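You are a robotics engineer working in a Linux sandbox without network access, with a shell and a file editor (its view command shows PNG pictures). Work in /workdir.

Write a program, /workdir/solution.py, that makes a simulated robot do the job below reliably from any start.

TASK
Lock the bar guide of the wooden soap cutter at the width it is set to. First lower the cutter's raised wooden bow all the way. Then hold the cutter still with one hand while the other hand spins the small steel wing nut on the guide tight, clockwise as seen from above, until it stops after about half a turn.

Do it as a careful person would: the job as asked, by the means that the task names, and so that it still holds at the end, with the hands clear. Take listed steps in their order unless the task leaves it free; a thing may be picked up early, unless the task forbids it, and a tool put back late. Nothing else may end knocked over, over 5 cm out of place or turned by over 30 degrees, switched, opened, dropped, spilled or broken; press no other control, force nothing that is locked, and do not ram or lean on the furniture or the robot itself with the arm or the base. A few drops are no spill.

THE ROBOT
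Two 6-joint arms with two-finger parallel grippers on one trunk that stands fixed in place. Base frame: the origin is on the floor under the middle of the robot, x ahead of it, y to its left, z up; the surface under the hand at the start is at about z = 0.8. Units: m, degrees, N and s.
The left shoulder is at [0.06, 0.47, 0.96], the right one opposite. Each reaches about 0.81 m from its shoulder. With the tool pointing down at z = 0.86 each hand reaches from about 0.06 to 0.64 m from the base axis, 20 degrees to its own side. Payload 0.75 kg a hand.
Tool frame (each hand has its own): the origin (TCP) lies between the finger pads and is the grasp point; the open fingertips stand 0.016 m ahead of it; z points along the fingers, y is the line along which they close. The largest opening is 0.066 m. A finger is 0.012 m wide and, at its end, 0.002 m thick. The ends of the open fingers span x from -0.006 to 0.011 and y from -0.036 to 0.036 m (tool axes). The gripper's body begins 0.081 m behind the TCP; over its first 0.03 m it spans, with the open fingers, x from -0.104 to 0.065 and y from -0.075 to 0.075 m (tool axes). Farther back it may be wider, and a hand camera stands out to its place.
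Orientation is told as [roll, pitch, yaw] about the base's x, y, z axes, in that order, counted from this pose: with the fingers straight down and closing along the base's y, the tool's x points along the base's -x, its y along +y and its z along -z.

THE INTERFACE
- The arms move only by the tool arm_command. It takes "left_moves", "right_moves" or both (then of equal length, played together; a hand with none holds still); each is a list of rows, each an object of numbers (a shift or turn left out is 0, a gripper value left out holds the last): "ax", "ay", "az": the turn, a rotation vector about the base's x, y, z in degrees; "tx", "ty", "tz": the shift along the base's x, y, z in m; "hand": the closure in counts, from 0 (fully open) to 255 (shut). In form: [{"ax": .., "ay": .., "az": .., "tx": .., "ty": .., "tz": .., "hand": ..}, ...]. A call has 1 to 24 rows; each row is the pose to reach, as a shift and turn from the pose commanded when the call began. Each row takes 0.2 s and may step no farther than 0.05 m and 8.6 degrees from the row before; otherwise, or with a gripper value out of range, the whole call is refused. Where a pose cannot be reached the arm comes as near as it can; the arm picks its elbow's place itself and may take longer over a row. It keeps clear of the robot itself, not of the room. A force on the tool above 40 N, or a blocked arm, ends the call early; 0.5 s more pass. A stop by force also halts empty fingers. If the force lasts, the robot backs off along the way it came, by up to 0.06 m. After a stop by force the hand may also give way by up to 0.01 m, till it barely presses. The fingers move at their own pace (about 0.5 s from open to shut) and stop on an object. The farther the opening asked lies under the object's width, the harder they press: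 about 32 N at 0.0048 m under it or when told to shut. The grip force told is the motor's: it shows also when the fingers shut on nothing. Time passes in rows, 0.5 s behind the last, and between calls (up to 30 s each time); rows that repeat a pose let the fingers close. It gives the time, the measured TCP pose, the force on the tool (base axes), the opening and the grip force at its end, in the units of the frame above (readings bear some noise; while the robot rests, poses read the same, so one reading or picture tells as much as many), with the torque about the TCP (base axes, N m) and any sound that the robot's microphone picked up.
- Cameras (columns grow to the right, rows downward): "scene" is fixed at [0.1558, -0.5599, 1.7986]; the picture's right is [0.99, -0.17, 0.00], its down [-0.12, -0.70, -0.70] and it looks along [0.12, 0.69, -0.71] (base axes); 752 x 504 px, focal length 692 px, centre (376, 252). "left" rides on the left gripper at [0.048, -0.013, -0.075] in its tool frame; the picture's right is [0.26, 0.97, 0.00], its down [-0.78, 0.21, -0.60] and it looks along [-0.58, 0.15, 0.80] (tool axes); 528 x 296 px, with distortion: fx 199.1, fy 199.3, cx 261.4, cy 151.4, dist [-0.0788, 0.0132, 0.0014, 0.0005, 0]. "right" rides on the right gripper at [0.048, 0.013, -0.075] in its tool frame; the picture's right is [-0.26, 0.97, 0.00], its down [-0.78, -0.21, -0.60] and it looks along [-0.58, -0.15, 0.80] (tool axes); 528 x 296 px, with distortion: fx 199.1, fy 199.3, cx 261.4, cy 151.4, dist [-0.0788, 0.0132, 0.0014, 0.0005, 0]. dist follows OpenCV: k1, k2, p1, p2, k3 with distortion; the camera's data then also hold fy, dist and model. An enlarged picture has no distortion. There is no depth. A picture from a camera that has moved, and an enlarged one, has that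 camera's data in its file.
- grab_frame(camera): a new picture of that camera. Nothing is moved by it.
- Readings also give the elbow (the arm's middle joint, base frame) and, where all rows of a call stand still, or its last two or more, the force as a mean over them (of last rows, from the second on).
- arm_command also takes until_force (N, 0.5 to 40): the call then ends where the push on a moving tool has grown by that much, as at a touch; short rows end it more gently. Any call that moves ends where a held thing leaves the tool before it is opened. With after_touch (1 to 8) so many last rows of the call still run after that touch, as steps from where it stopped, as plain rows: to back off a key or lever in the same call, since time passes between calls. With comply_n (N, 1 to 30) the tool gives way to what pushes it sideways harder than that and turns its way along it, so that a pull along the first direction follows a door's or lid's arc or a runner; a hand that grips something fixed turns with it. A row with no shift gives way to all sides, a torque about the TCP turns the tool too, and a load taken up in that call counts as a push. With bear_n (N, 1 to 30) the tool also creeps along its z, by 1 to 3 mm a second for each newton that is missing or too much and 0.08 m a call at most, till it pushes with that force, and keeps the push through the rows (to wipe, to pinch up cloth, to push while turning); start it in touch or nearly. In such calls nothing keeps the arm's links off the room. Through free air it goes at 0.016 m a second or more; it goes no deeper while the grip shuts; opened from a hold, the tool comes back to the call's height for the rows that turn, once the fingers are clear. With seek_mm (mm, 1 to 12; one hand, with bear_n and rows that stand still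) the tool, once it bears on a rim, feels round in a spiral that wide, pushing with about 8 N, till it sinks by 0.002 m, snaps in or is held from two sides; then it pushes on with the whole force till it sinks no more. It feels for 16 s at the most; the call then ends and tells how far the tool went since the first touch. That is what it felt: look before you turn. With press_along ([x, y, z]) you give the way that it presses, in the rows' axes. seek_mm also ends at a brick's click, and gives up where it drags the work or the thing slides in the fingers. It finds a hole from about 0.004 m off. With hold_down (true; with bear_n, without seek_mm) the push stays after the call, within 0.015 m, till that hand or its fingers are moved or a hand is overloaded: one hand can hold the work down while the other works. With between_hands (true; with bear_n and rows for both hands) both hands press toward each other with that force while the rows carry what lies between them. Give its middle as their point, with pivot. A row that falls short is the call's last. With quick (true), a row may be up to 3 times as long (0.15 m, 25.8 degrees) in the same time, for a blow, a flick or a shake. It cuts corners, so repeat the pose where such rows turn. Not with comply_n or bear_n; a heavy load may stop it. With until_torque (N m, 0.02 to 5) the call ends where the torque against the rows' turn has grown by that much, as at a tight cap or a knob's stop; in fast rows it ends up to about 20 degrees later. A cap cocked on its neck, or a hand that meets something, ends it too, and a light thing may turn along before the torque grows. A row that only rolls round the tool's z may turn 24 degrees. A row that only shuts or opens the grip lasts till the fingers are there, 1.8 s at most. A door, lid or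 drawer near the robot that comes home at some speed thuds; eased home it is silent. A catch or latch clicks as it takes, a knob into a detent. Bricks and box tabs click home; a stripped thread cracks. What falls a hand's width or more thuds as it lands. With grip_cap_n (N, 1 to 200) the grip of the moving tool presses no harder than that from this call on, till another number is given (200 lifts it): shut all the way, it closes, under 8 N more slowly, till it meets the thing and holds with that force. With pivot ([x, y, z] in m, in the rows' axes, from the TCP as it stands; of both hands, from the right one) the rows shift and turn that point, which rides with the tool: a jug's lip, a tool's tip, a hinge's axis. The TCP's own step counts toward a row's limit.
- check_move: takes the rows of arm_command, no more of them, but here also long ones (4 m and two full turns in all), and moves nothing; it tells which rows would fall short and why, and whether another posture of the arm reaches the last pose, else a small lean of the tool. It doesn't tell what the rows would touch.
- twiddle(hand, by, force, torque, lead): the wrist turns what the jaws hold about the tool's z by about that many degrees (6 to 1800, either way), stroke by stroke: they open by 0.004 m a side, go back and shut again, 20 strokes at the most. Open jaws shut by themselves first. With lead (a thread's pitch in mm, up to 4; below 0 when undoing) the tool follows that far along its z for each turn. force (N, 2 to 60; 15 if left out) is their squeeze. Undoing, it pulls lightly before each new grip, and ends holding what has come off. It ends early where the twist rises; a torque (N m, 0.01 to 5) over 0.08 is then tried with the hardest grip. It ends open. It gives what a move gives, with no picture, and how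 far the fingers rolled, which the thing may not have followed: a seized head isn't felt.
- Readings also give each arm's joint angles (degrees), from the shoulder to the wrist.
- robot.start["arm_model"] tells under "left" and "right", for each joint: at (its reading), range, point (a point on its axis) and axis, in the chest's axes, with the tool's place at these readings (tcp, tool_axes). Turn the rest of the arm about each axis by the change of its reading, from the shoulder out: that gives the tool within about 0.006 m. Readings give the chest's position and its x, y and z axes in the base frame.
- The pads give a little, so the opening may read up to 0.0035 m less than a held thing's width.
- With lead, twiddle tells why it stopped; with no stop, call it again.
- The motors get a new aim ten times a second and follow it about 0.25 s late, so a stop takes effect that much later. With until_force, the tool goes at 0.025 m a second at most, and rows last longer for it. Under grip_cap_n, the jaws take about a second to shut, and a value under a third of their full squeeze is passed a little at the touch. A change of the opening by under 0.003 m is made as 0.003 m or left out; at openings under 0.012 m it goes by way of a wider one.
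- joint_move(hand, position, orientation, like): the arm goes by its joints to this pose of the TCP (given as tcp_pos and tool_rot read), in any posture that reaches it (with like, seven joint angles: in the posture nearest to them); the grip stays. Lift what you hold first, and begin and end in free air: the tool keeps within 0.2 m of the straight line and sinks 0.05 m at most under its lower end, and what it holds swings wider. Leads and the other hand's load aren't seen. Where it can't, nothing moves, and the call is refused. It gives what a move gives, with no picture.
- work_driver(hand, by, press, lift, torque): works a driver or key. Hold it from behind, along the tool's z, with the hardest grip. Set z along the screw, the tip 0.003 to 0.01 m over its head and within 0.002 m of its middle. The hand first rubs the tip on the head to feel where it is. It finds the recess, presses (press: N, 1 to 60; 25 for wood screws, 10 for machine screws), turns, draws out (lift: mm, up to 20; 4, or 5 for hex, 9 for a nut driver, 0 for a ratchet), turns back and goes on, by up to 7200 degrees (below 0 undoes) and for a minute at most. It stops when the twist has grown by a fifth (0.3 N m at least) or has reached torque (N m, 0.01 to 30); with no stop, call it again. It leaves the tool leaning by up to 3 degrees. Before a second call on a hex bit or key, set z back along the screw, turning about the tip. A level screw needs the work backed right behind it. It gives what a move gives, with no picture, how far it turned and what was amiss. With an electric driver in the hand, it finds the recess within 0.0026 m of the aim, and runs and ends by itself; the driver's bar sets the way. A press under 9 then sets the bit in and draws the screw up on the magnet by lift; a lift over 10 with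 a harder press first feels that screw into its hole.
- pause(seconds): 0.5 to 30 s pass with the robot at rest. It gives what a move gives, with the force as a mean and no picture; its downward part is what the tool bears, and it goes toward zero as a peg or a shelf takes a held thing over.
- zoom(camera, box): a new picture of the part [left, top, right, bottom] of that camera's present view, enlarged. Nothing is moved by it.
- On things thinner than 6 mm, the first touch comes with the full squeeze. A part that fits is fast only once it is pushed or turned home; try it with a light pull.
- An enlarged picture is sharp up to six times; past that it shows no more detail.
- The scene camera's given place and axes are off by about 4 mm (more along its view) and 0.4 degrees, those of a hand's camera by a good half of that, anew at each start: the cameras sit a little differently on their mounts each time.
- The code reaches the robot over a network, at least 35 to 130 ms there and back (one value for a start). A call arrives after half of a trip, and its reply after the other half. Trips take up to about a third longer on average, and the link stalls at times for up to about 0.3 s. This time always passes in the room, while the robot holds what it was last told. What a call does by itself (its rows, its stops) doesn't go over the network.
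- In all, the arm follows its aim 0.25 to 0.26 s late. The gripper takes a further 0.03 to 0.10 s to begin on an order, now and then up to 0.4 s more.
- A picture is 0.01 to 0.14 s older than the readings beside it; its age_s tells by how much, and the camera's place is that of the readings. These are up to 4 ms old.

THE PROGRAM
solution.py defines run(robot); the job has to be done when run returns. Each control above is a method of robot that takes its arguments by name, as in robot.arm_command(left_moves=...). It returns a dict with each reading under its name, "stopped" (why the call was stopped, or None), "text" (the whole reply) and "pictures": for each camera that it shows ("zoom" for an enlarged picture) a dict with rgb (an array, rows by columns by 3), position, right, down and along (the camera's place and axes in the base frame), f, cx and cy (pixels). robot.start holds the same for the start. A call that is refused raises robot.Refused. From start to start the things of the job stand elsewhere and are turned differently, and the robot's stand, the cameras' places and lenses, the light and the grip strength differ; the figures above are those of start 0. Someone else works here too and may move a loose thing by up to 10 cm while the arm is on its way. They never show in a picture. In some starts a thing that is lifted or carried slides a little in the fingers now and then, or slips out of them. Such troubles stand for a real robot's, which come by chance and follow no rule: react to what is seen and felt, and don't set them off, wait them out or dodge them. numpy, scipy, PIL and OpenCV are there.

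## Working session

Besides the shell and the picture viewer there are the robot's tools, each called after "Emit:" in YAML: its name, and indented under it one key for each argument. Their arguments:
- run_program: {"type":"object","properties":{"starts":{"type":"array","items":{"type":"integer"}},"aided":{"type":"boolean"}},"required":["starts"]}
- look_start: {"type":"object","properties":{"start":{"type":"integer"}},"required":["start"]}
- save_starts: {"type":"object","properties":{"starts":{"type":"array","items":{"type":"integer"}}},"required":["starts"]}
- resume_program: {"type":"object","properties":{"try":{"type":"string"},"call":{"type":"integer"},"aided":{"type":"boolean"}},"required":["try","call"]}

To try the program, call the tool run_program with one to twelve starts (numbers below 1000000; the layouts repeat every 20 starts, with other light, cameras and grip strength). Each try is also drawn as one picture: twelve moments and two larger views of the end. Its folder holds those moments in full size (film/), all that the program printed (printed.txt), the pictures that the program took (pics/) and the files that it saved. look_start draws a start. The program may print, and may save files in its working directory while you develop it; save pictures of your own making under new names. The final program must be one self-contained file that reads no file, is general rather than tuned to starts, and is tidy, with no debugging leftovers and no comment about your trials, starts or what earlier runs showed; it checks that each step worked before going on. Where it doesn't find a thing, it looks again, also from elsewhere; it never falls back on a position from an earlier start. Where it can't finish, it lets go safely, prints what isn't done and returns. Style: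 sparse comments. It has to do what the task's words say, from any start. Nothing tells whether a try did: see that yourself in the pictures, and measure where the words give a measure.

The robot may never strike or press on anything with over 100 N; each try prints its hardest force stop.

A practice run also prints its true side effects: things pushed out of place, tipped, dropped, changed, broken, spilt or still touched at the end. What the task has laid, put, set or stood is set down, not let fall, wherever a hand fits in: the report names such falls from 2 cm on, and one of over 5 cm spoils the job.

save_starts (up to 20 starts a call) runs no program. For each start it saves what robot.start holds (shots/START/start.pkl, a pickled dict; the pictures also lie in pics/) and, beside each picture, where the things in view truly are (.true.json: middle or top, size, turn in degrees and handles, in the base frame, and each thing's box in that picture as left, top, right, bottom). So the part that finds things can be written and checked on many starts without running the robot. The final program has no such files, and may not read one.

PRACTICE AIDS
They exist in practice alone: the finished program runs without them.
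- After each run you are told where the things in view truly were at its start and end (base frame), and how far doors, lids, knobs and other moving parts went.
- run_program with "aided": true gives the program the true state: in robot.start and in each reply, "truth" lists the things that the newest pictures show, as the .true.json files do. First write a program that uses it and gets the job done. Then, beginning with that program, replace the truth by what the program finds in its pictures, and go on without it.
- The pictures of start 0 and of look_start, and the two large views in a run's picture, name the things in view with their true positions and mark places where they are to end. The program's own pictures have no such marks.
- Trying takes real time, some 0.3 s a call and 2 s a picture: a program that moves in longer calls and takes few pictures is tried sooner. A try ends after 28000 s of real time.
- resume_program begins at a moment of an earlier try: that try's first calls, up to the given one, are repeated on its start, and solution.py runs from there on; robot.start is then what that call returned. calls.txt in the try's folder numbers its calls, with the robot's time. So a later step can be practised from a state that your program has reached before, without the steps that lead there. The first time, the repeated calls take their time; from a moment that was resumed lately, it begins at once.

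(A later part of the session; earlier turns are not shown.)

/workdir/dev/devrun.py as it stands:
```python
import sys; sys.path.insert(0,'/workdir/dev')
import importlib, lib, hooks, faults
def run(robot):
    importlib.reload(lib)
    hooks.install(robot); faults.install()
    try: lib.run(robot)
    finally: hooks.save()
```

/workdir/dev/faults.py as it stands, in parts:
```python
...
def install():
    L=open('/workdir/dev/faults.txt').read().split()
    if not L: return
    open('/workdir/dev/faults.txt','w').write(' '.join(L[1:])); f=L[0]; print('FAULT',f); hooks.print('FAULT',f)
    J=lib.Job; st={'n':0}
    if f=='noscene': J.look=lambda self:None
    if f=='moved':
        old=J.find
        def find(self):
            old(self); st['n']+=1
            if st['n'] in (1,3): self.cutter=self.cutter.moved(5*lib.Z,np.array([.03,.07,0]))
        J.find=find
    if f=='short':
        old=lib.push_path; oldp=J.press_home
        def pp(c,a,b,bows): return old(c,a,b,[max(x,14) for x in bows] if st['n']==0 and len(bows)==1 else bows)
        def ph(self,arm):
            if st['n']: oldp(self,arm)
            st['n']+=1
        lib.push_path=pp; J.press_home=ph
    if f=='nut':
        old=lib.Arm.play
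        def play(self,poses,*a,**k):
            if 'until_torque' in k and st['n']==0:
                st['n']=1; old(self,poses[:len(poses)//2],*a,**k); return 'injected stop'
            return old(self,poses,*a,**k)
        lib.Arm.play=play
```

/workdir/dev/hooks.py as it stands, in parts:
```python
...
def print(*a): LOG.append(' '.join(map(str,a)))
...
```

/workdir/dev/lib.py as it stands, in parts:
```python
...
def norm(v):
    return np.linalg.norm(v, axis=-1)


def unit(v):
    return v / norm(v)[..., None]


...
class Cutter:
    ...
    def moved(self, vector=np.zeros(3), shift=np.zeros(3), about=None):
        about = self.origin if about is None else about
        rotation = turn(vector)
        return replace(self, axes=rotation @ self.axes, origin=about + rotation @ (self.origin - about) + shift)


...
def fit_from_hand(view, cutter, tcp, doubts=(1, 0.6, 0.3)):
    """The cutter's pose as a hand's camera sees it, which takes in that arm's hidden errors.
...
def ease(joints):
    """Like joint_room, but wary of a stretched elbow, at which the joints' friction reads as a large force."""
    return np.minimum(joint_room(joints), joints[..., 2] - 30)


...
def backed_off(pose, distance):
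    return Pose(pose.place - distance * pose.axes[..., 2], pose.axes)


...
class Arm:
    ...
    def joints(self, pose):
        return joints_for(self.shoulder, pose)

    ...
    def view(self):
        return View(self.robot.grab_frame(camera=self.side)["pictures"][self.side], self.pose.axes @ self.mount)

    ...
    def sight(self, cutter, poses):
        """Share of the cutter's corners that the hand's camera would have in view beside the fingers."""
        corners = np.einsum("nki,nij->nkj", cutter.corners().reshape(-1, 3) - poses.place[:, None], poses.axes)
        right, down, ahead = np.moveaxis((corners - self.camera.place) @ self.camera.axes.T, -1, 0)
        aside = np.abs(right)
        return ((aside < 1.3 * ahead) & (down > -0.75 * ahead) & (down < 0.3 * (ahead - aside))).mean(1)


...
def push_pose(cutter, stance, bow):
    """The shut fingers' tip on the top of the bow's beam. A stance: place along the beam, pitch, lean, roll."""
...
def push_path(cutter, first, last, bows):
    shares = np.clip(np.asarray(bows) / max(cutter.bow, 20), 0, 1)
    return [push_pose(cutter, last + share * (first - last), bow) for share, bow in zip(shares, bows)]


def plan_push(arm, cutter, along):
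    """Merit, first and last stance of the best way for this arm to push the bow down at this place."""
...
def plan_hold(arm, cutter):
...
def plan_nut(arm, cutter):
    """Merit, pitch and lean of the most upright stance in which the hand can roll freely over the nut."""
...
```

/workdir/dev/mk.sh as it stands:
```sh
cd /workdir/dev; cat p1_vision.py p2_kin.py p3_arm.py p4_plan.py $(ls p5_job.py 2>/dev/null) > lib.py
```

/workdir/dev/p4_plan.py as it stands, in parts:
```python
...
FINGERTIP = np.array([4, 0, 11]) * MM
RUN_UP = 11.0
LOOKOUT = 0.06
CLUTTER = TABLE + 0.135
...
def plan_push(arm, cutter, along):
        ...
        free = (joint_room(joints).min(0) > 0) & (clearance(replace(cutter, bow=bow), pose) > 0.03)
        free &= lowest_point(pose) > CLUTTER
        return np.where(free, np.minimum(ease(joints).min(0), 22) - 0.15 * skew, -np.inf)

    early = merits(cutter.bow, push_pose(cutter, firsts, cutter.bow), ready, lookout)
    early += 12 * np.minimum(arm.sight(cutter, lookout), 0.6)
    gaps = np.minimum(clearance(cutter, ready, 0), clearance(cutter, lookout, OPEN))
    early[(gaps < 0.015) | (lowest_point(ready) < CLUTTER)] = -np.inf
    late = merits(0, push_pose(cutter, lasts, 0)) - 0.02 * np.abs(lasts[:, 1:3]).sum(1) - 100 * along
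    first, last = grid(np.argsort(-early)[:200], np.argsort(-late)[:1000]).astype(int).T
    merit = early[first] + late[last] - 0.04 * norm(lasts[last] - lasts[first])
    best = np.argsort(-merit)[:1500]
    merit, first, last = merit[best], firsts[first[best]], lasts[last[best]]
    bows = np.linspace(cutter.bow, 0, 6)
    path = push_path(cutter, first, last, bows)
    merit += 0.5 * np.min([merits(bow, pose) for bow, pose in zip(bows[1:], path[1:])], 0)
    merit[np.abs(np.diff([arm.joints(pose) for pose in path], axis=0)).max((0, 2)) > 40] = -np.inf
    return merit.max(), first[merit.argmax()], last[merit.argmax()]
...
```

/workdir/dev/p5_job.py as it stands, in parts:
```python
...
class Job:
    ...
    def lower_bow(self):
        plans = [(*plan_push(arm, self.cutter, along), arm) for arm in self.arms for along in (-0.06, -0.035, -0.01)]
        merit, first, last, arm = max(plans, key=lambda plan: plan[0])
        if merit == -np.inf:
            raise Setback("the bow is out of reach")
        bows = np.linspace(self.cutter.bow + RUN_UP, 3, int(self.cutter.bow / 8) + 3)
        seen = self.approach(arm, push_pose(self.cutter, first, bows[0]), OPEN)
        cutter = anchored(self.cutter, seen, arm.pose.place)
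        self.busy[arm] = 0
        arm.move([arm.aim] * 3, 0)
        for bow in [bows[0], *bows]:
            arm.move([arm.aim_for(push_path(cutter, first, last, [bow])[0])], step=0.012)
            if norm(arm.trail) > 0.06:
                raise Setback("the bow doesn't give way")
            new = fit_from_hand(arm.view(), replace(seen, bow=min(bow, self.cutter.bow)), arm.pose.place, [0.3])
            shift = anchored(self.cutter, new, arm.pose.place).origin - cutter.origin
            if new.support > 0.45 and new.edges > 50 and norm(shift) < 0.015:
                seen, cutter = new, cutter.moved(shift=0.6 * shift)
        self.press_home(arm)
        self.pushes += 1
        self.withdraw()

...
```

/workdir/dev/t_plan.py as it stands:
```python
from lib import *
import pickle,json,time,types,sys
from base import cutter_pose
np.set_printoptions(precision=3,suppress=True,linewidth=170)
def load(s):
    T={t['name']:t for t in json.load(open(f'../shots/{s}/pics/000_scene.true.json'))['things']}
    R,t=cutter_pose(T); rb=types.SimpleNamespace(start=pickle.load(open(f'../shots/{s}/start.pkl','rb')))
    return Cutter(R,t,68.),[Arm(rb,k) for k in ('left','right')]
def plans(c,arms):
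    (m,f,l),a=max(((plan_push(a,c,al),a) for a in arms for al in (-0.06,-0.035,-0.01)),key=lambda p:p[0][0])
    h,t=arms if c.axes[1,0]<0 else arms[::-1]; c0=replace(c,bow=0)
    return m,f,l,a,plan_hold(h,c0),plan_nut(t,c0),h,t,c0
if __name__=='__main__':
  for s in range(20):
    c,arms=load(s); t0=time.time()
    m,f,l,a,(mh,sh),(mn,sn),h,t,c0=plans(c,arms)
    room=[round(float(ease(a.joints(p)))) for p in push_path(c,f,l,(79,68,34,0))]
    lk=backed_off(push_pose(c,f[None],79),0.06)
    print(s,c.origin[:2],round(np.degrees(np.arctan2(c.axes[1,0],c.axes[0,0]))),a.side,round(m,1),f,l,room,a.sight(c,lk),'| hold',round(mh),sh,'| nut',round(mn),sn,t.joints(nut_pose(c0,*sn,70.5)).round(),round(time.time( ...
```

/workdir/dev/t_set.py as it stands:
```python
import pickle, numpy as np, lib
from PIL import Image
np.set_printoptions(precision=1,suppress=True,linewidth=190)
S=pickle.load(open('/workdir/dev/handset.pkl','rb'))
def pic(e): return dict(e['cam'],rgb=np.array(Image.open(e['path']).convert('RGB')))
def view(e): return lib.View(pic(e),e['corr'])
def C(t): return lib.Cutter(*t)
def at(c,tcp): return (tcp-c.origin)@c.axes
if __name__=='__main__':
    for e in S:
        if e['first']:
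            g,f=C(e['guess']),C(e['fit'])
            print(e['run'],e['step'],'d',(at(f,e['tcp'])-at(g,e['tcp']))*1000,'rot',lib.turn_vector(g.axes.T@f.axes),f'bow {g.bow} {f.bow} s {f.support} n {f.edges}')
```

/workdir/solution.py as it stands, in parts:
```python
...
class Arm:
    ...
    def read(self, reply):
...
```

```bash
cd /workdir/dev; cat t_scene.py; cat > t_sup.py <<'E'
# support of right and of deliberately wrong fits in the hand pictures
from t_set import *
from lib import *
from multiprocessing import Pool
ref=pickle.load(open('ref.pkl','rb'))
def one(n):
    rng=np.random.default_rng(n); e=S[n]; v=view(e); b=C(ref[n]); tcp=e['tcp']; out=[]
    for rep in range(3):
        d=rng.normal(size=2); d=np.append(unit(d)*rng.uniform(.04,.1),0)
        g=C(e['guess']).moved(shift=d*(rep>0))
        c=fit_from_hand(v,g,tcp); out.append([norm(at(c,tcp)-at(b,tcp))*1000,c.support*100,c.edges])
    return np.array(out)
if __name__=='__main__':
    cv2.setNumThreads(1)
    R=np.array(Pool(2).map(one,list(ref)))
    for n,r in zip(ref,R): print(S[n]['run'],S[n]['step'][9:],r.ravel())
E
OMP_NUM_THREADS=1 OPENBLAS_NUM_THREADS=1 timeout 560 python t_sup.py
```

```text
import p1_vision as M, time, sys
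from dbg import *
from base import cutter_pose
ims=[]
for s in range(int(sys.argv[1]),int(sys.argv[2])):
    d=pickle.load(open(f'../shots/{s}/start.pkl','rb')); T={t['name']:t for t in json.load(open(f'../shots/{s}/pics/000_scene.true.json'))['things']}
    R,t=cutter_pose(T); t0=time.time()
    c=M.search(M.View(d['pictures']['scene']),[68.])
    print(s,np.round((c.origin-t)*1000,1),np.round(M.turn_vector(c.axes@R.T),1),round(c.bow,1),round(c.support,2),c.edges,round(time.time()-t0,1))
    ims.append((c.support,draw(M,d['pictures']['scene'],c,text=str(s))))
ims.sort(key=lambda x:x[0]); sheet([i[1] for i in ims[:4]],2,'../pics/t.png')
014_start13 lower_bow [  1.1  83.4 181.   29.6  60.7 128.   42.3  38.6  86. ]
014_start13 hold [  0.   84.6 384.    0.   84.4 383.  103.   35.7 160. ]
014_start13 tighten [ 1.1 89.3 67.   1.1 90.7 68.  37.8 65.7 65. ]
014_start2 lower_bow [  1.3  58.1 151.   17.7  54.2 150.   49.   54.5 157. ]
014_start2 hold [  0.1  83.9 380.   72.   44.8 191.    0.1  83.4 378. ]
014_start2 tighten [ 0.9 94.3 82.  38.4 57.6 72.   0.9 95.4 83. ]
014_start4 lower_bow [14.7 79.6 82.  53.4 38.8 45.   6.1 80.7 88. ]
014_start4 hold [  0.2  89.2 247.    0.1  89.6 249.    0.1  88.1 244. ]
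014_start4 tighten [  5.9  72.4 113.   82.1  32.3 101.   36.9  40.  108. ]
014_start6 lower_bow [ 6.1 73.9 65.  65.6 29.3 24.  29.5 63.8 44. ]
014_start6 hold [  0.1  89.8 239.   48.2  26.9 107.   19.2  76.3 180. ]
014_start6 tighten [  1.6  81.5 137.   16.1  51.  105.   15.7  52.2 107. ]
015_start0 lower_bow [ 11.4  71.8 107.   49.8  40.6  54.   12.2  72.1 106. ]
015_start0 hold [  0.2  89.6 275.    4.5  77.2 241.    0.2  88.6 272. ]
015_start0 tighten [  0.4  73.4 124.   64.4  37.  132.  113.6  33.1  45. ]
015_start1 lower_bow [  0.2  70.  224.    0.3  69.7 223.   99.4  30.8  77. ]
015_start1 hold [  6.4  68.7 353.   10.2  67.3 344.    6.4  69.5 357. ]
015_start1 tighten [ 0.  92.3 84.  49.2 37.2 42.   0.1 92.3 84. ]
015_start10 lower_bow [  0.8  66.2 186.    0.5  65.5 182.    1.4  65.1 181. ]
015_start10 hold [  0.1  82.8 288.    0.1  83.  289.   29.6  43.3 215. ]
015_start10 tighten [  0.9  79.1 110.    8.7  57.1  60.   76.9  19.4  44. ]
015_start11 lower_bow [  0.2  68.3 226.   90.6  27.2  79.   68.2  41.1  76. ]
015_start11 hold [  0.2  80.3 417.    0.   82.5 428.    0.2  80.2 416. ]
015_start11 tighten [ 0.  92.6 75.  17.9 65.2 60.  37.7 68.5 61. ]
015_start3 lower_bow [  0.3  73.8 107.   82.9  33.6  49.    0.2  73.1 106. ]
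015_start3 hold [  0.   93.  291.    0.   93.3 292.   50.5  39.2 166. ]
015_start3 tighten [  0.2  76.9 133.    0.2  74.6 129.   54.2  37.2  97. ]
015_start5 lower_bow [  0.1  88.5 207.    0.1  88.9 209.    0.1  88.9 208. ]
015_start5 hold [  0.1  92.4 329.   31.3  41.7 180.  122.2  32.6 120. ]
015_start5 tighten [  1.   74.1 126.   57.1  29.5  52.   28.3  35.4  68. ]
015_start8 lower_bow [  0.8  66.7 208.    6.7  64.8 201.   63.1  45.  140. ]
015_start8 hold [  0.   68.5 354.    6.9  65.2 337.    0.2  69.2 358. ]
015_start8 tighten [ 0.3 81.1 73.   5.  66.7 64.  31.  50.6 44. ]
015_start9 lower_bow [  1.   69.7 207.   69.1  52.6 133.    1.6  68.6 203. ]
015_start9 hold [  0.   82.8 384.    0.   82.5 383.    0.   82.5 383. ]
015_start9 tighten [ 0.6 88.9 72.  70.9 35.  36.   0.4 89.  73. ]
016_start12 lower_bow [  0.5  93.1 135.   12.8  89.2 132.   53.5  70.9  78. ]
016_start12 hold [  0.   85.9 304.   34.9  42.2 178.    4.7  75.1 271. ]
016_start12 tighten [  0.   78.5 157.   79.2  28.3  43.   62.   23.9  39. ]
016_start12 hold [  0.1  88.2 313.    0.   88.7 315.   62.   41.4 122. ]
016_start12 tighten [  0.1  81.  149.    0.1  80.4 148.    0.1  81.5 150. ]
016_start14 lower_bow [ 7.9 72.6 82.  64.1 29.4 57.  62.  86.7 13. ]
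016_start14 hold [  0.1  89.1 277.    0.1  89.7 279.    0.1  89.4 278. ]
016_start14 tighten [  0.1  79.7 122.   26.3  37.4  40.   19.5  58.3  91. ]
016_start15 lower_bow [  0.2  69.  194.   66.1  44.4 140.   56.   51.9 168. ]
016_start15 hold [  0.1  82.7 410.   63.   46.6 125.    0.1  82.9 411. ]
016_start15 tighten [ 0.  92.2 71.  29.8 49.1 54.  61.7 60.8 62. ]
016_start16 lower_bow [  0.2  69.5 130.   40.1  29.5  49.   46.4  41.2  82. ]
016_start16 hold [  0.   88.1 334.    0.   88.1 334.    0.1  87.9 333. ]
016_start16 tighten [  0.1  66.3 122.   51.   27.   54.    4.1  59.7 105. ]
016_start17 lower_bow [  0.7  74.3 202.   67.1  45.3 112.   30.4  61.1 165. ]
016_start17 hold [  0.3  78.8 410.    0.4  78.7 409.    7.6  74.9 390. ]
016_start17 tighten [ 0.1 96.  72.  39.4 46.2 54.  42.5 44.4 55. ]
016_start18 lower_bow [  0.1  64.3 133.    3.   64.6 137.    3.1  63.5 134. ]
016_start18 hold [  0.2  91.  242.   81.4  43.1  85.  114.1  42.9 152. ]
016_start18 tighten [  0.   84.8 128.   93.   40.6  63.   69.5  28.9  48. ]
016_start19 lower_bow [ 17.3  62.1 192.   59.3  46.6 125.    2.8  65.  197. ]
016_start19 hold [  0.   72.2 371.    6.9  69.2 355.   87.1  49.  179. ]
016_start19 tighten [ 0.  92.4 85.   0.1 93.5 86.  79.6 23.6 46. ]
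016_start23 lower_bow [  0.1  76.8 208.    0.2  76.4 207.   79.7  37.  113. ]
016_start23 hold [  0.1  90.3 250.   21.7  40.4 138.    0.1  90.3 250. ]
016_start23 tighten [  0.2  80.1 145.   40.7  38.1 107.   29.2  37.   54. ]
016_start24 lower_bow [  3.   94.2  81.   45.   33.3  15.  121.7  38.5  25. ]
016_start24 hold [  0.1  90.  234.    0.2  88.8 231.  118.   31.5 162. ]
016_start24 tighten [  0.1  78.8 130.   82.6  19.4  25.    3.5  77.  114. ]
016_start26 lower_bow [  0.4  69.6 176.   85.9  35.2  62.   65.9  47.8  76. ]
016_start26 hold [  0.3  88.4 228.    0.1  89.5 231.  132.8  32.2 149. ]
016_start26 tighten [  0.2  79.8 134.   43.6  53.4  47.    6.1  80.5 132. ]
```

```bash
cd /workdir/dev; sed -i 's/M.search(M.View(d\[.pictures.\]\[.scene.\]),\[68.\])/M.search(M.View(d["pictures"]["scene"]))/' t_scene.py; OMP_NUM_THREADS=1 python t_scene.py 0 60 | awk '{print}' | cut -c1-100; grep -h "plan push" ../runs/014_start4/log.txt ../runs/016_start24/log.txt; cat > t_p4.py <<'E'
from t_plan import *
for s in (4,24,44):
  c,arms=load(s)
  for a in arms:
    for al in (-0.06,-0.035,-0.01,0.015):
        m,f,l=plan_push(a,c,al); print(s,a.side,al,round(m,1),f,l,[round(float(ease(a.joints(p)))) for p in push_path(c,f,l,(79,68,34,0))],a.sight(c,backed_off(push_pose(c,f[None],79),0.06)))
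  break
E
python t_p4.py
```

```text
0 [3.4 2.4 1.3] [ 0.1 -0.5 -0. ] 68.4 0.93 399 1.4
1 [ 0.4 -4.1  2.5] [-0.1 -0.1 -0.7] 68.1 0.9 358 1.4
2 [  7.  -10.1   0.7] [-0.6  0.   0.2] 68.5 0.82 327 1.4
3 [-1.6 12.6  7.3] [ 0.4 -0.4  0.5] 68.2 0.84 358 1.4
4 [-1.5 -2.  -3.9] [-0.5 -0.1  0.2] 68.1 0.78 407 2.2
5 [13.5  3.6  0.3] [ 0.4 -0.3 -0. ] 68.1 0.75 209 2.1
6 [ 2.6  4.  -1.2] [-0.2 -0.1  0.1] 68.3 0.82 348 1.4
7 [ 4.3 -5.8  0.9] [-0.3 -0.   0.2] 67.7 0.69 353 2.0
8 [-4.9 -2.1 -4.2] [-0.5  0.1  0.2] 68.4 0.87 331 1.3
9 [ 9.3 -6.2  3.4] [-0.3 -0.4  0.2] 67.7 0.94 397 1.3
10 [-1.9 11.7  7.4] [ 0.   0.1 -0.8] 67.7 0.81 358 1.4
11 [1.8 1.8 7. ] [ 0.1 -0.5  0.6] 67.8 0.69 328 1.3
12 [10.8  3.7 -0.4] [ 0.3 -0.2 -0.2] 67.8 0.84 409 2.1
13 [  9.  -10.9   2.1] [-0.6 -0.2 -0.3] 68.0 0.93 369 1.3
14 [-1.7  5.5  1.1] [-0.1  0.3 -0.1] 67.5 0.93 367 1.3
15 [ 4.7  6.9 -0.5] [ 0.2 -0.1 -0.6] 68.4 0.94 374 1.3
16 [ 6.4 -4.8  4.9] [ 0.2 -0.  -0.6] 68.1 0.74 390 1.4
17 [ -8.6   0.4 -14.1] [-0.3  0.8  0. ] 69.7 0.78 316 1.3
18 [ 3.6  8.6 -5.8] [ 0.9  0.1 -0.4] 67.6 0.85 451 1.4
19 [-1.9 -0.7 -3. ] [-0.2 -0.1 -0.1] 68.2 0.93 371 1.4
20 [ 5.7 -3.1  5.2] [-0.1  0.4  0.1] 67.4 0.73 310 1.5
21 [ 5.4 -5.7 -3.5] [-0.1 -0.2 -0.3] 68.4 0.96 375 1.4
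22 [1.5 6.1 2.2] [ 0.3 -0.1  0.5] 67.9 0.89 376 1.4
23 [ 3.8 -0.5 -4.6] [-0.1  0.1 -0. ] 67.8 0.81 397 2.2
24 [ 8.1 -6.9 -2.3] [-0.3 -0.4  0.6] 68.0 0.9 416 2.1
25 [ 7.5 -3.6  0.8] [0.1 0.1 0. ] 68.1 0.87 317 1.5
26 [ 0.6 -3.1 -2.4] [-0.2 -0.2  0.6] 67.8 0.76 366 1.4
27 [10.1 -2.5  8.7] [-0.1 -0.   0.2] 67.8 0.77 372 1.5
28 [-8.9  6.4  4.5] [ 0.1 -0.1 -0.2] 67.6 0.91 379 1.4
29 [7.3 4.7 1.4] [-0.   0.1 -0.2] 68.5 0.91 362 1.5
30 [ 0.7  7.8 -2.3] [ 0.3 -0.2 -0.7] 67.5 0.8 368 1.4
31 [ 3.1 -5.9  6.6] [-0.1 -0.6 -0. ] 66.9 0.88 340 1.4
32 [-4.3  6.4  1.9] [ 0.3  0.3 -0.5] 67.6 0.77 309 1.4
33 [-0.7  1.5  0.4] [-0.2 -0.4 -0.2] 67.8 0.94 391 2.1
34 [ -9.2 -11.7   4.5] [-0.1  0.4 -0.8] 67.4 0.92 360 1.4
35 [-1.5  4.4  2.2] [ 0.3  0.2 -0. ] 68.1 0.78 310 1.4
36 [7.2 3.5 6.2] [-0.2  0.  -0.5] 67.9 0.74 337 1.5
37 [ 2.7 -6.6  6.1] [-0.  -0.2 -0.2] 67.8 0.9 358 1.8
38 [ 5.1  4.9 -1.4] [-0.2 -0.3 -0.5] 67.9 0.69 258 1.4
39 [17.  -0.1 12. ] [ 0.2 -0.4  0. ] 67.9 0.84 324 1.4
40 [-4.8 -2.7  2.4] [-0.1  0.6  0.1] 67.8 0.81 411 2.2
41 [11.3 -9.  -0.9] [-0.3 -0.3 -0.6] 68.4 0.82 332 1.4
42 [-3.  -6.6  3.3] [-0.2 -0.4  0.1] 67.6 0.9 412 1.5
43 [ -0.4 -11.9  -2.5] [-0.1  0.  -0.1] 68.6 0.89 362 1.4
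44 [14.9 10.4 -1.2] [0.8 0.  0.7] 67.8 0.8 399 2.2
45 [-1.5 -6.   6.1] [0.  0.1 0.6] 67.7 0.83 408 2.2
46 [ 6.9 -2.2  2. ] [ 0.1 -0.   0.3] 67.9 0.69 346 2.2
47 [ 5.4 -6.   3. ] [-0.3 -0.4  0.2] 67.9 0.78 375 1.4
48 [9.3 1.3 0.7] [ 0.  -0.4 -0.1] 68.1 0.86 338 1.4
49 [ 5.1 -0.9  0.7] [ 0.2 -0.3 -0.3] 68.0 0.78 317 1.6
50 [-7.9 -6.6 -0.5] [-0.   0.1 -0.3] 68.0 0.85 327 1.5
51 [-0.2 -2.5  4.9] [-0.7  0.7  0.4] 68.7 0.85 339 1.3
52 [-0.1 -0.1  2.9] [-0.1  0.6 -0.2] 67.7 0.74 377 2.0
53 [0.6 4.6 2.7] [ 0.1  0.1 -0.1] 68.3 0.84 334 1.3
54 [ 3.   4.5 -2.2] [-0.2  0.1 -0.5] 67.6 0.75 352 1.4
55 [-2.5  1.5 13.9] [0.2 0.4 0. ] 68.5 0.95 375 1.4
56 [ 8.1 -8.6  5.5] [-0.3  0.2 -0.8] 67.8 0.8 392 2.1
57 [-3.7  1.3  0.7] [-0.1 -0.3 -0. ] 67.7 0.95 373 1.3
58 [ 8.4 -2.4 -0. ] [-0.2  0.2 -1.2] 67.9 0.77 368 1.4
59 [-7.5 -8.1  5.9] [-0.3 -0.1  0.3] 68.0 0.91 363 1.4
plan push right -0.06 40.0 [50. 70. 60.] [-10.  60.  60.]
plan push right -0.06 36.6 [50. 70. 60.] [ 0. 60. 60.]
4 left -0.06 -inf [  -0.04  -70.    -70.   -180.  ] [ -0.06  20.   -20.   -30.  ] [-30, -30, -30, 26] [0.575]
4 left -0.035 -inf [  -0.015  -70.     -70.    -180.   ] [  -0.035    0.     -40.    -150.   ] [-30, -30, -30, 24] [0.6]
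4 left -0.01 -inf [   0.01  -70.    -70.   -180.  ] [ -0.01  40.   -10.   120.  ] [-30, -30, -30, 22] [0.613]
4 left 0.015 -inf [   0.035  -70.     -70.    -180.   ] [  0.015   0.    -60.    -30.   ] [-30, -30, -30, 25] [0.6]
4 right -0.06 34.8 [-0.04 40.   70.   60.  ] [ -0.06 -10.    40.    60.  ] [2, 15, 23, 36] [0.1]
4 right -0.035 -inf [  -0.015  -70.     -70.    -180.   ] [  -0.035   20.      10.    -180.   ] [-32, -33, -30, 24] [0.55]
4 right -0.01 -inf [   0.01  -70.    -70.   -180.  ] [-0.01 10.   20.   30.  ] [-31, -32, -30, 22] [0.625]
4 right 0.015 -inf [   0.035  -70.     -70.    -180.   ] [   0.015    0.      40.    -120.   ] [-31, -32, -30, 27] [0.65]
```

```bash
cd /workdir/dev; cat > t_p4.py <<'E'
from t_plan import *
c0,arms=load(4); a=arms[1]
for d in ((0,0),(.01,0),(.02,0),(.02,.015),(.03,.015),(.04,0),(.05,0)):
    c=c0.moved(shift=np.array([*d,0]))
    for al in (-0.06,-0.075):
        m,f,l=plan_push(a,c,al); print(d,al,round(m,1),f,l,[round(float(ease(a.joints(p)))) for p in push_path(c,f,l,(79,68,34,0))],a.sight(c,backed_off(push_pose(c,f[None],79),0.06)))
print('nut')
for s in (6,3,2,19):
    c0,arms=load(s); h,t=arms if c0.axes[1,0]<0 else arms[::-1]
    for d in ((0,0),(.01,.015),(.02,.025),(.04,.04),(.02,-.025),(.04,-.04)):
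        c=replace(c0.moved(shift=np.array([*d,0])),bow=0); print(s,d,plan_nut(t,c),plan_hold(h,c)[0])
E
python t_p4.py
```

```text
(0, 0) -0.06 34.8 [-0.04 40.   70.   60.  ] [ -0.06 -10.    40.    60.  ] [2, 15, 23, 36] [0.1]
(0, 0) -0.075 45.4 [-0.055 40.    60.    30.   ] [ -0.075 -30.     40.     30.   ] [7, 17, 28, 33] [0.5]
(0.01, 0) -0.06 28.2 [-0.04 40.   70.   60.  ] [-0.06  0.   40.   60.  ] [-5, 11, 20, 27] [0.1]
(0.01, 0) -0.075 40.3 [-0.055 70.    70.    30.   ] [ -0.075 -10.     60.     60.   ] [11, 19, 16, 26] [0.1]
(0.02, 0) -0.06 -inf [  -0.04  -70.    -70.   -180.  ] [-0.06  0.   20.    0.  ] [-32, -33, -30, 22] [0.45]
(0.02, 0) -0.075 35.4 [-0.055 70.    70.    30.   ] [ -0.075 -10.     60.     60.   ] [6, 20, 17, 27] [0.1]
(0.02, 0.015) -0.06 -inf [  -0.04  -70.    -70.   -180.  ] [  -0.06   10.     20.   -180.  ] [-32, -34, -30, 24] [0.45]
(0.02, 0.015) -0.075 30.5 [-0.055 70.    70.    30.   ] [ -0.075 -10.     60.     60.   ] [2, 17, 16, 26] [0.1]
(0.03, 0.015) -0.06 -inf [  -0.04  -70.    -70.   -180.  ] [  -0.06    0.     30.   -180.  ] [-32, -33, -30, 24] [0.45]
(0.03, 0.015) -0.075 24.0 [-0.055 70.    70.    30.   ] [ -0.075 -10.     60.     60.   ] [-5, 13, 17, 27] [0.1]
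(0.04, 0) -0.06 -inf [  -0.04  -70.    -70.   -180.  ] [ -0.06  10.    20.   -90.  ] [-31, -32, -30, 25] [0.45]
(0.04, 0) -0.075 23.0 [-0.055 70.    70.    30.   ] [-0.075  0.    60.    60.   ] [-7, 12, 17, 22] [0.1]
(0.05, 0) -0.06 -inf [  -0.04  -70.    -70.   -180.  ] [  -0.06    0.     30.   -150.  ] [-30, -32, -30, 23] [0.45]
(0.05, 0) -0.075 -inf [  -0.055  -70.     -70.    -180.   ] [  -0.075    0.      30.    -180.   ] [-31, -32, -30, 27] [0.425]
nut
6 (0, 0) (np.float64(-2.6329552937311256), array([15., 28.])) 30.200000000000003
6 (0.01, 0.015) (np.float64(-7.059577841957946), array([15., 32.])) 30.200000000000003
6 (0.02, 0.025) (np.float64(-10.946375185651945), array([24., 32.])) 30.200000000000003
6 (0.04, 0.04) (np.float64(-21.927849193145597), array([21., 40.])) 30.200000000000003
6 (0.02, -0.025) (np.float64(0.1261857081457407), array([15., 24.])) 30.200000000000003
6 (0.04, -0.04) (np.float64(0.5946695481423383), array([15., 24.])) 30.200000000000003
3 (0, 0) (np.float64(0.9243494679365796), array([15., 24.])) 30.200000000000003
3 (0.01, 0.015) (np.float64(-3.320780812942182), array([15., 28.])) 30.200000000000003
3 (0.02, 0.025) (np.float64(-6.658959223556572), array([18., 30.])) 30.200000000000003
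3 (0.04, 0.04) (np.float64(-14.308314293656423), array([21., 36.])) 30.200000000000003
3 (0.02, -0.025) (np.float64(3.5234768429582886), array([12., 20.])) 30.200000000000003
3 (0.04, -0.04) (np.float64(3.914705432349095), array([15., 20.])) 30.200000000000003
2 (0, 0) (np.float64(12.303479525922242), array([-9., 12.])) 30.1
2 (0.01, 0.015) (np.float64(12.581897195745992), array([-9., 12.])) 30.1
2 (0.02, 0.025) (np.float64(12.10607304247996), array([-9., 12.])) 30.1
2 (0.04, 0.04) (np.float64(10.423917528865058), array([-12.,  14.])) 30.1
2 (0.02, -0.025) (np.float64(5.703629327633838), array([-15.,  14.])) 30.1
2 (0.04, -0.04) (np.float64(0.06176589831825652), array([-21.,  18.])) 30.1
19 (0, 0) (np.float64(14.389112256947332), array([-6., 12.])) 30.1
19 (0.01, 0.015) (np.float64(15.266873708001008), array([-6., 12.])) 30.1
19 (0.02, 0.025) (np.float64(15.266873708001008), array([-6., 12.])) 30.1
19 (0.04, 0.04) (np.float64(14.716502056199527), array([-6., 12.])) 30.1
19 (0.02, -0.025) (np.float64(8.565978437146413), array([-15.,  14.])) 30.1
19 (0.04, -0.04) (np.float64(3.1672859121044787), array([-18.,  16.])) 30.1
```

```bash
cd /workdir/dev; python - <<'E'
def sub(path,old,new):
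    s=open(path).read(); assert s.count(old)==1,(path,old,s.count(old)); open(path,'w').write(s.replace(old,new))
sub('p4_plan.py','''.sum(1) - 100 * along
''','''.sum(1) + PUSH_PLACES[along]
''')
sub('p4_plan.py','''RUN_UP = 11.0
''','''# Places along the beam and their merit: leverage grows toward its free end, where the tip may slip off.
PUSH_PLACES = {-0.075: 0, -0.06: 6, -0.035: 3.5, -0.01: 1}
RUN_UP = 11.0
''')
sub('p5_job.py','for along in (-0.06, -0.035, -0.01)]','for along in PUSH_PLACES]')
sub('t_plan.py','for al in (-0.06,-0.035,-0.01)','for al in PUSH_PLACES')
sub('faults.py','''    if f=='nut':''','''    if f=='blind':
        oldf,oldn=lib.fit_from_hand,lib.fit_nut; cnt={'f':0,'n':0}
        def ff(view,c,tcp,*a):
            r=oldf(view,c,tcp,*a)
            if a: return r
            cnt['f']+=1
            return replace(r,support=0.1) if cnt['f'] in (1,2,5,8,9,10) else r
        def fn(view,c):
            r=oldn(view,c); cnt['n']+=1
            return (*r[:2],0.1) if cnt['n'] in (1,2,5,8,9) else r
        lib.fit_from_hand,lib.fit_nut=ff,fn
    if f=='nut':''')
E
sh mk.sh; cp devrun.py ../solution.py; echo "" > faults.txt
```

```text
(no output)
```

Emit:
run_program:
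  starts: [107,44,104,52,42,56]
  aided: true

```text
start 107: the program ran to its end; ended at 130 s after 93 calls; force stops 0; side effects: none; picture: runs/020_start107/film.png
truly, at the start (base frame, m): cutter bow middle [0.502, 0.064, 0.948], turned to 68.0 degrees (shut 0.0, open 68.0); wooden soap cutter middle [0.366, 0.127, 0.858], turned -86.0 degrees; wing nut middle [0.386, -0.03, 0.854], turned to 180.0 degrees (shut 0.0, open 360.0)
truly, at the end (base frame, m): cutter bow middle [0.376, 0.055, 0.919], turned to -0.0 degrees (shut 0.0, open 68.0); wooden soap cutter middle [0.366, 0.127, 0.858], turned -85.0 degrees; wing nut middle [0.387, -0.03, 0.854], turned to 0.0 degrees (shut 0.0, open 360.0)
truly, parts that move: cutter bow turns from 0 (shut) to 68 (open) degrees: 68 at the start, -0 to 68 on the way, -0 at the end; wing nut turns from 0 (shut) to 360 (open) degrees: 180 at the start, -0 to 180 on the way, 0 at the end
The bow is down and the wing nut is tight.

start 44: the program ran to its end; ended at 142 s after 104 calls; force stops 0; side effects: none; picture: runs/020_start44/film.png
truly, at the start (base frame, m): cutter bow middle [0.582, -0.031, 0.948], turned to 68.0 degrees (shut 0.0, open 68.0); wooden soap cutter middle [0.454, 0.048, 0.858], turned -93.0 degrees; wing nut middle [0.455, -0.111, 0.854], turned to 180.0 degrees (shut 0.0, open 360.0)
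truly, at the end (base frame, m): cutter bow middle [0.457, -0.024, 0.919], turned to -0.0 degrees (shut 0.0, open 68.0); wooden soap cutter middle [0.456, 0.049, 0.858], turned -93.0 degrees; wing nut middle [0.457, -0.11, 0.854], turned to 0.0 degrees (shut 0.0, open 360.0)
truly, parts that move: cutter bow turns from 0 (shut) to 68 (open) degrees: 68 at the start, -0 to 68 on the way, -0 at the end; wing nut turns from 0 (shut) to 360 (open) degrees: 180 at the start, -0 to 180 on the way, 0 at the end; mixing disc turns from 0 (shut) to 360 (open) degrees: 0 at the start, 0 to 0 on the way, 0 at the end; alcohol spray bottle trigger turns from 0 (shut) to 20 (open) degrees: -0 at the start, -0 to -0 on the way, -0 at the end
The bow is down and the wing nut is tight.

start 104: the program ran to its end; ended at 140 s after 97 calls; force stops 0; side effects: none; picture: runs/020_start104/film.png
truly, at the start (base frame, m): cutter bow middle [0.582, -0.031, 0.948], turned to 68.0 degrees (shut 0.0, open 68.0); wooden soap cutter middle [0.454, 0.048, 0.858], turned -93.0 degrees; wing nut middle [0.455, -0.111, 0.854], turned to 180.0 degrees (shut 0.0, open 360.0)
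truly, at the end (base frame, m): cutter bow middle [0.456, -0.025, 0.919], turned to -0.0 degrees (shut 0.0, open 68.0); wooden soap cutter middle [0.454, 0.048, 0.858], turned -92.0 degrees; wing nut middle [0.456, -0.111, 0.854], turned to 0.0 degrees (shut 0.0, open 360.0)
truly, parts that move: cutter bow turns from 0 (shut) to 68 (open) degrees: 68 at the start, -0 to 68 on the way, -0 at the end; wing nut turns from 0 (shut) to 360 (open) degrees: 180 at the start, -0 to 180 on the way, 0 at the end; mixing disc turns from 0 (shut) to 360 (open) degrees: 0 at the start, 0 to 0 on the way, 0 at the end; alcohol spray bottle trigger turns from 0 (shut) to 20 (open) degrees: -0 at the start, -0 to -0 on the way, -0 at the end
The bow is down and the wing nut is tight.

start 52: the program ran to its end; ended at 139 s after 98 calls; force stops 0; side effects: none; picture: runs/020_start52/film.png
truly, at the start (base frame, m): cutter bow middle [0.513, 0.08, 0.948], turned to 68.0 degrees (shut 0.0, open 68.0); wooden soap cutter middle [0.38, 0.15, 0.858], turned -89.0 degrees; wing nut middle [0.391, -0.008, 0.854], turned to 180.0 degrees (shut 0.0, open 360.0)
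truly, at the end (base frame, m): cutter bow middle [0.385, 0.079, 0.919], turned to -0.0 degrees (shut 0.0, open 68.0); wooden soap cutter middle [0.379, 0.151, 0.858], turned -89.0 degrees; wing nut middle [0.391, -0.007, 0.854], turned to 0.0 degrees (shut 0.0, open 360.0); steel measuring tablespoon middle [0.542, 0.539, 0.804], turned -82.0 degrees; silicone loaf mould middle [0.548, -0.563, 0.835], turned -89.0 degrees
truly, parts that move: cutter bow turns from 0 (shut) to 68 (open) degrees: 68 at the start, -0 to 68 on the way, -0 at the end; wing nut turns from 0 (shut) to 360 (open) degrees: 180 at the start, -0 to 180 on the way, 0 at the end; mixing disc turns from 0 (shut) to 360 (open) degrees: 0 at the start, 0 to 0 on the way, 0 at the end; kitchen scale tare button slides from 0 (shut) to 2 (open) mm: -0 at the start, -0 to -0 on the way, -0 at the end
The bow is down and the wing nut is tight.

start 42: the program ran to its end; ended at 169 s after 128 calls; force stops 0; side effects: none; picture: runs/020_start42/film.png
truly, at the start (base frame, m): cutter bow middle [0.387, 0.005, 0.948], turned to 68.0 degrees (shut 0.0, open 68.0); wooden soap cutter middle [0.517, -0.07, 0.858], turned 89.0 degrees; wing nut middle [0.511, 0.089, 0.854], turned to 180.0 degrees (shut 0.0, open 360.0)
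truly, at the end (base frame, m): cutter bow middle [0.514, 0.004, 0.919], turned to -0.0 degrees (shut 0.0, open 68.0); wooden soap cutter middle [0.518, -0.069, 0.858], turned 89.0 degrees; wing nut middle [0.511, 0.089, 0.854], turned to -0.0 degrees (shut 0.0, open 360.0)
truly, parts that move: cutter bow turns from 0 (shut) to 68 (open) degrees: 68 at the start, -0 to 68 on the way, -0 at the end; wing nut turns from 0 (shut) to 360 (open) degrees: 180 at the start, -0 to 180 on the way, -0 at the end
The bow is down and the wing nut is tight.

start 56: the program ran to its end; ended at 132 s after 99 calls; force stops 0; side effects: none; picture: runs/020_start56/film.png
truly, at the start (base frame, m): cutter bow middle [0.495, -0.077, 0.948], turned to 68.0 degrees (shut 0.0, open 68.0); wooden soap cutter middle [0.361, -0.01, 0.858], turned -87.0 degrees; wing nut middle [0.377, -0.168, 0.854], turned to 180.0 degrees (shut 0.0, open 360.0)
truly, at the end (base frame, m): cutter bow middle [0.369, -0.083, 0.919], turned to -0.0 degrees (shut 0.0, open 68.0); wooden soap cutter middle [0.36, -0.011, 0.858], turned -87.0 degrees; wing nut middle [0.377, -0.168, 0.854], turned to 0.0 degrees (shut 0.0, open 360.0); silicone loaf mould middle [0.548, -0.513, 0.835], turned -89.0 degrees; steel measuring tablespoon middle [0.542, 0.589, 0.804], turned -82.0 degrees
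truly, parts that move: cutter bow turns from 0 (shut) to 68 (open) degrees: 68 at the start, 0 to 68 on the way, -0 at the end; wing nut turns from 0 (shut) to 360 (open) degrees: 180 at the start, -0 to 180 on the way, 0 at the end; mixing disc turns from 0 (shut) to 360 (open) degrees: 0 at the start, 0 to 0 on the way, 0 at the end
The bow is down and the wing nut is tight.
```

```bash
cd /workdir/dev; echo "blind blind" > faults.txt; cat stats.py; python stats.py '020*'; grep "lower_bow\|see o" ../runs/020_start44/log.txt | cut -c1-170 | head -44
```

```text
import re,sys,glob,os,numpy as np
for d in sorted(sum([glob.glob(f'/workdir/runs/{p}') for p in sys.argv[1:]],[])):
    f=d+'/log.txt' if os.path.exists(d+'/log.txt') else d+'/printed.txt'; t=open(f).read()
    def mn(tag):
        v=np.array(re.findall(r'\] %s o .* s (\S+) n (\d+) nb (\d+)'%tag,t),float); return v.min(0).round(2).tolist() if len(v) else None
    q=np.array(re.findall(r'NUT .* q (\S+) err (\S+)',t),float).reshape(-1,2)
    F=np.array([np.linalg.norm([float(x) for x in m.split()]) for m in re.findall(r' f \[(.*?)\]',t)])
    bows=[float(b) for b in re.findall(r'look o .* bow (\S+)',t) if float(b)<10]
    print(d.split('/')[-1],'setb',t.count('Setback'),'look',mn('look'),'see',mn('see'),'nutq',q[:,0].min() if len(q) else None,'werr',abs(q[:,1]).max() if len(q) else None,'F %.0f'%F.max(),'bow',max(bows,default=None),'turned',re.findall(r'TURNED (\S+)',t),'its',t.count(' reach/tighten'),t.count(' reach/hold'))
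020_start104 setb 0 look [0.77, 325.0, 87.0] see [0.78, 63.0, 9.0] nutq 0.64 werr 1.5 F 26 bow -0.1 turned ['0.0', '180.0'] its 2 2
020_start107 setb 0 look [0.73, 317.0, 71.0] see [0.77, 95.0, 24.0] nutq 0.66 werr 3.0 F 24 bow -0.0 turned ['0.0', '178.5'] its 2 2
020_start42 setb 0 look [0.76, 196.0, 19.0] see [0.67, 62.0, 0.0] nutq 0.62 werr 1.7 F 25 bow -0.1 turned ['0.0', '172.5', '178.5'] its 5 3
020_start44 setb 0 look [0.73, 342.0, 124.0] see [0.7, 95.0, 16.0] nutq 0.65 werr 3.0 F 26 bow 0.2 turned ['0.0', '181.5'] its 3 3
020_start52 setb 0 look [0.72, 316.0, 109.0] see [0.77, 91.0, 23.0] nutq 0.61 werr 3.0 F 28 bow -0.1 turned ['0.0', '178.5'] its 3 2
020_start56 setb 0 look [0.78, 316.0, 100.0] see [0.66, 66.0, 11.0] nutq 0.65 werr 3.0 F 25 bow 0.3 turned ['0.0', '177.0'] its 3 3
R approach/lower_bow t 17.5 p [ 501.9 -137.6 1114.7] tr [ 0.  -0.7 -9.8] f [-15.4  -5.2  -5.1] w 66.1 q3 72 q7 -12 | bow 68.0 nut 180.0 c [0.454, 0.048] -93.0  
R approach/lower_bow t 21.6 p [ 621.6  -85.2 1003.3] tr [  0.6  -0.6 -11.3] f [-13.5  -7.2   2.4] w 66.1 q3 67 q7 -32 | bow 68.0 nut 180.0 c [0.454, 0.048] -93.0  
  [3] see o [ 458.9 -107.1  810.5] rot [  0.2   3.2 -92.6] bow 67.2 s 0.93 n 95 nb 95
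R lower_bow t 26.8 p [ 622.9  -85.3 1003.7] tr [  1.9  -0.7 -10.9] f [-10.2  -4.7   1.8] w 0.0 q3 67 q7 -33 | bow 68.0 nut 180.0 c [0.454, 0.048] -93.0  
R lower_bow t 28.3 p [ 634.9  -42.7 1014.6] tr [ -0.8  -2.4 -11.8] f [-20.9 -11.1   1.5] w 0.0 q3 54 q7 -24 | bow 68.0 nut 180.0 c [0.454, 0.048] -93.0  
  [4] lower_bow o [ 454.2 -110.1  812.6] rot [  0.2   3.2 -92.2] bow 67.3 s 0.86 n 75 nb 75
R lower_bow t 29.7 p [ 636.5  -41.9 1018. ] tr [  1.  -2. -11.] f [-1.1 -1.1  2.5] w 0.0 q3 53 q7 -24 | bow 68.0 nut 180.0 c [0.454, 0.048] -93.0  
  [5] lower_bow o [ 454.9 -109.7  811.6] rot [  0.7   2.9 -92.2] bow 67.6 s 0.88 n 76 nb 76
R lower_bow t 31.3 p [ 616.1  -44.2 1004.2] tr [  6.5  -4.1 -35. ] f [23.6  9.1 -5. ] w 0.0 q3 64 q7 -30 | bow 62.8 nut 180.0 c [0.454, 0.048] -93.0  
  [6] lower_bow o [ 456.6 -111.2  812.9] rot [  0.4  -1.1 -92.8] bow 66.7 s 0.69 n 68 nb 68
R lower_bow t 33.3 p [ 581.6  -33.  1041.1] tr [  6.1   0.5 -33.7] f [19.3  9.9 -3.8] w 0.0 q3 69 q7 -26 | bow 56.4 nut 180.0 c [0.454, 0.048] -93.0  
  [7] lower_bow o [ 471.9 -106.3  797.2] rot [  5.3  -4.9 -93. ] bow 63.2 s 0.51 n 66 nb 39
R lower_bow t 35.0 p [ 548.7  -34.5 1048.4] tr [  5.2  -0.6 -30. ] f [17.8  9.2 -3. ] w 0.0 q3 78 q7 -21 | bow 49.0 nut 180.0 c [0.454, 0.048] -93.0  
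  [8] lower_bow o [ 461.8 -106.1  798.3] rot [  6.2  -2.3 -91.9] bow 55.4 s 0.52 n 64 nb 53
R lower_bow t 36.6 p [ 515.2  -32.9 1050.3] tr [  4.6   1.9 -25.8] f [16.1  7.9 -3.1] w 0.0 q3 84 q7 -12 | bow 41.7 nut 180.0 c [0.454, 0.048] -93.0  
  [9] lower_bow o [ 455.8 -104.6  805. ] rot [  2.3   1.8 -92.8] bow 43.1 s 0.72 n 125 nb 42
R lower_bow t 38.2 p [ 496.   -35.9 1043.9] tr [  4.4   1.9 -24.8] f [15.   8.1 -2.1] w 0.0 q3 87 q7 -4 | bow 37.0 nut 180.0 c [0.454, 0.048] -93.0  
  [10] lower_bow o [ 453.4 -105.6  806. ] rot [  0.4   2.8 -92.6] bow 37.1 s 0.85 n 161 nb 44
R lower_bow t 39.5 p [ 478.   -36.  1036.1] tr [  6.6   0.2 -24.8] f [14.6  9.3 -2.9] w 0.0 q3 89 q7 5 | bow 32.0 nut 180.0 c [0.454, 0.048] -93.0  
  [11] lower_bow o [ 452.4 -106.   806.3] rot [ -0.2   3.  -92.7] bow 31.6 s 0.76 n 160 nb 26
R lower_bow t 41.1 p [ 452.3  -31.8 1026.5] tr [  5.4   0.8 -24.6] f [13.5  9.7 -3.5] w 0.0 q3 91 q7 13 | bow 25.8 nut 180.0 c [0.454, 0.048] -93.0  
  [12] lower_bow o [ 451.3 -106.6  804.9] rot [ -0.2   3.  -92.8] bow 25.5 s 0.86 n 175 nb 38
R lower_bow t 42.7 p [ 429.7  -30.8 1015. ] tr [  4.9   1.2 -22.5] f [13.7 10.1 -3.1] w 0.0 q3 94 q7 19 | bow 19.3 nut 180.0 c [0.454, 0.048] -93.0  
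  [13] lower_bow o [ 452.7 -107.   804.8] rot [ -0.5   2.9 -92.7] bow 18.9 s 0.84 n 163 nb 25
R lower_bow t 44.4 p [408.  -29.7 999.8] tr [  3.8   1.1 -19.2] f [10.9  8.6 -2.6] w 0.0 q3 96 q7 23 | bow 11.8 nut 180.0 c [0.454, 0.048] -93.0  
  [14] lower_bow o [ 453.9 -105.2  802.8] rot [ -0.2   2.6 -92.7] bow 11.1 s 0.78 n 127 nb 19
R lower_bow t 46.0 p [387.7 -26.7 993.2] tr [ 1.8  1.4 -1.8] f [2.1 1.2 4.9] w 0.0 q3 98 q7 25 | bow 8.4 nut 180.0 c [0.454, 0.048] -93.0  
  [15] lower_bow o [ 451.5 -107.2  804.2] rot [ -0.5   2.6 -93.1] bow 4.7 s 0.67 n 84 nb 8
R press_home/lower_bow t 47.4 p [385.3 -26.5 988.9] tr [-0.6  1.6 -1.1] f [-0.8 -0.6  6.1] w 0.0 q3 98 q7 24 | bow 6.9 nut 180.0 c [0.454, 0.048] -93.0  
R press_home/lower_bow t 48.3 p [383.9 -25.8 985.1] tr [-2.   2.3  0.1] f [-0.2 -0.1  7. ] w 0.0 q3 98 q7 23 | bow 5.4 nut 180.0 c [0.454, 0.048] -93.0  
R press_home/lower_bow t 49.3 p [382.6 -25.5 980.3] tr [-3.3  2.6  0.3] f [0.1 1.4 7.4] w 0.0 q3 99 q7 22 | bow 3.8 nut 180.0 c [0.454, 0.048] -93.0  
R press_home/lower_bow t 50.3 p [382.  -25.6 976.6] tr [-3.9  2.5  1.6] f [-0.6  1.7  8.2] w 0.0 q3 99 q7 21 | bow 2.4 nut 180.0 c [0.454, 0.048] -93.0  
R press_home/lower_bow t 51.3 p [381.5 -25.3 972.4] tr [-4.4  2.8  2.4] f [-3.1 -0.2  8.1] w 0.0 q3 100 q7 20 | bow 0.8 nut 180.0 c [0.454, 0.048] -93.0  
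R press_home/lower_bow t 52.2 p [381.1 -25.1 970.4] tr [-4.8  3.   5.4] f [-2.7 -2.4 11.5] w 0.0 q3 100 q7 19 | bow -0.0 nut 180.0 c [0.454, 0.048] -93.0  
R press_home/lower_bow t 53.2 p [381.6 -24.9 970.5] tr [-4.3  3.2 10.5] f [-5.3 -3.  13.5] w 0.0 q3 100 q7 18 | bow -0.0 nut 180.0 c [0.455, 0.048] -92.0  
R press_home/lower_bow t 54.2 p [382.5 -24.1 970.6] tr [-3.4  4.  15.6] f [-5.2 -6.1 18.1] w 0.0 q3 100 q7 16 | bow -0.0 nut 180.0 c [0.455, 0.049] -92.0  
R withdraw/lower_bow t 55.4 p [382.5 -24.1 970.6] tr [-3.4  4.  15.6] f [-6.1 -4.5 17.8] w 0.0 q3 100 q7 16 | bow -0.0 nut 180.0 c [0.455, 0.049] -92.0  
R withdraw/lower_bow t 56.9 p [384.4 -28.2 998.5] tr [ -1.5  -0.1 -26.5] f [-0.5  1.5 -8.5] w 0.0 q3 96 q7 31 | bow -0.0 nut 180.0 c [0.455, 0.049] -92.0  
  [19] see o [ 442.9 -111.   834.9] rot [ -3.5  -3.1 -95.1] bow 0.3 s 0.90 n 242 nb 90
  [20] see o [ 448.4 -109.9  834.5] rot [ -3.3  -3.5 -94.7] bow 0.1 s 0.87 n 239 nb 93
  [21] see o [ 451.7 -108.4  832. ] rot [ -3.3  -3.4 -94.4] bow 0.2 s 0.88 n 224 nb 92
  [22] see o [ 452.9 -107.6  832.2] rot [ -3.3  -3.5 -94.2] bow 0.1 s 0.86 n 215 nb 89
  [25] see o [ 452.  -111.5  803.2] rot [ -1.4   2.1 -93.5] bow -0.4 s 0.84 n 151 nb 42
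  [26] see o [ 453.3 -112.2  802.3] rot [ -1.4   2.2 -93.5] bow 0.0 s 0.83 n 111 nb 23
```

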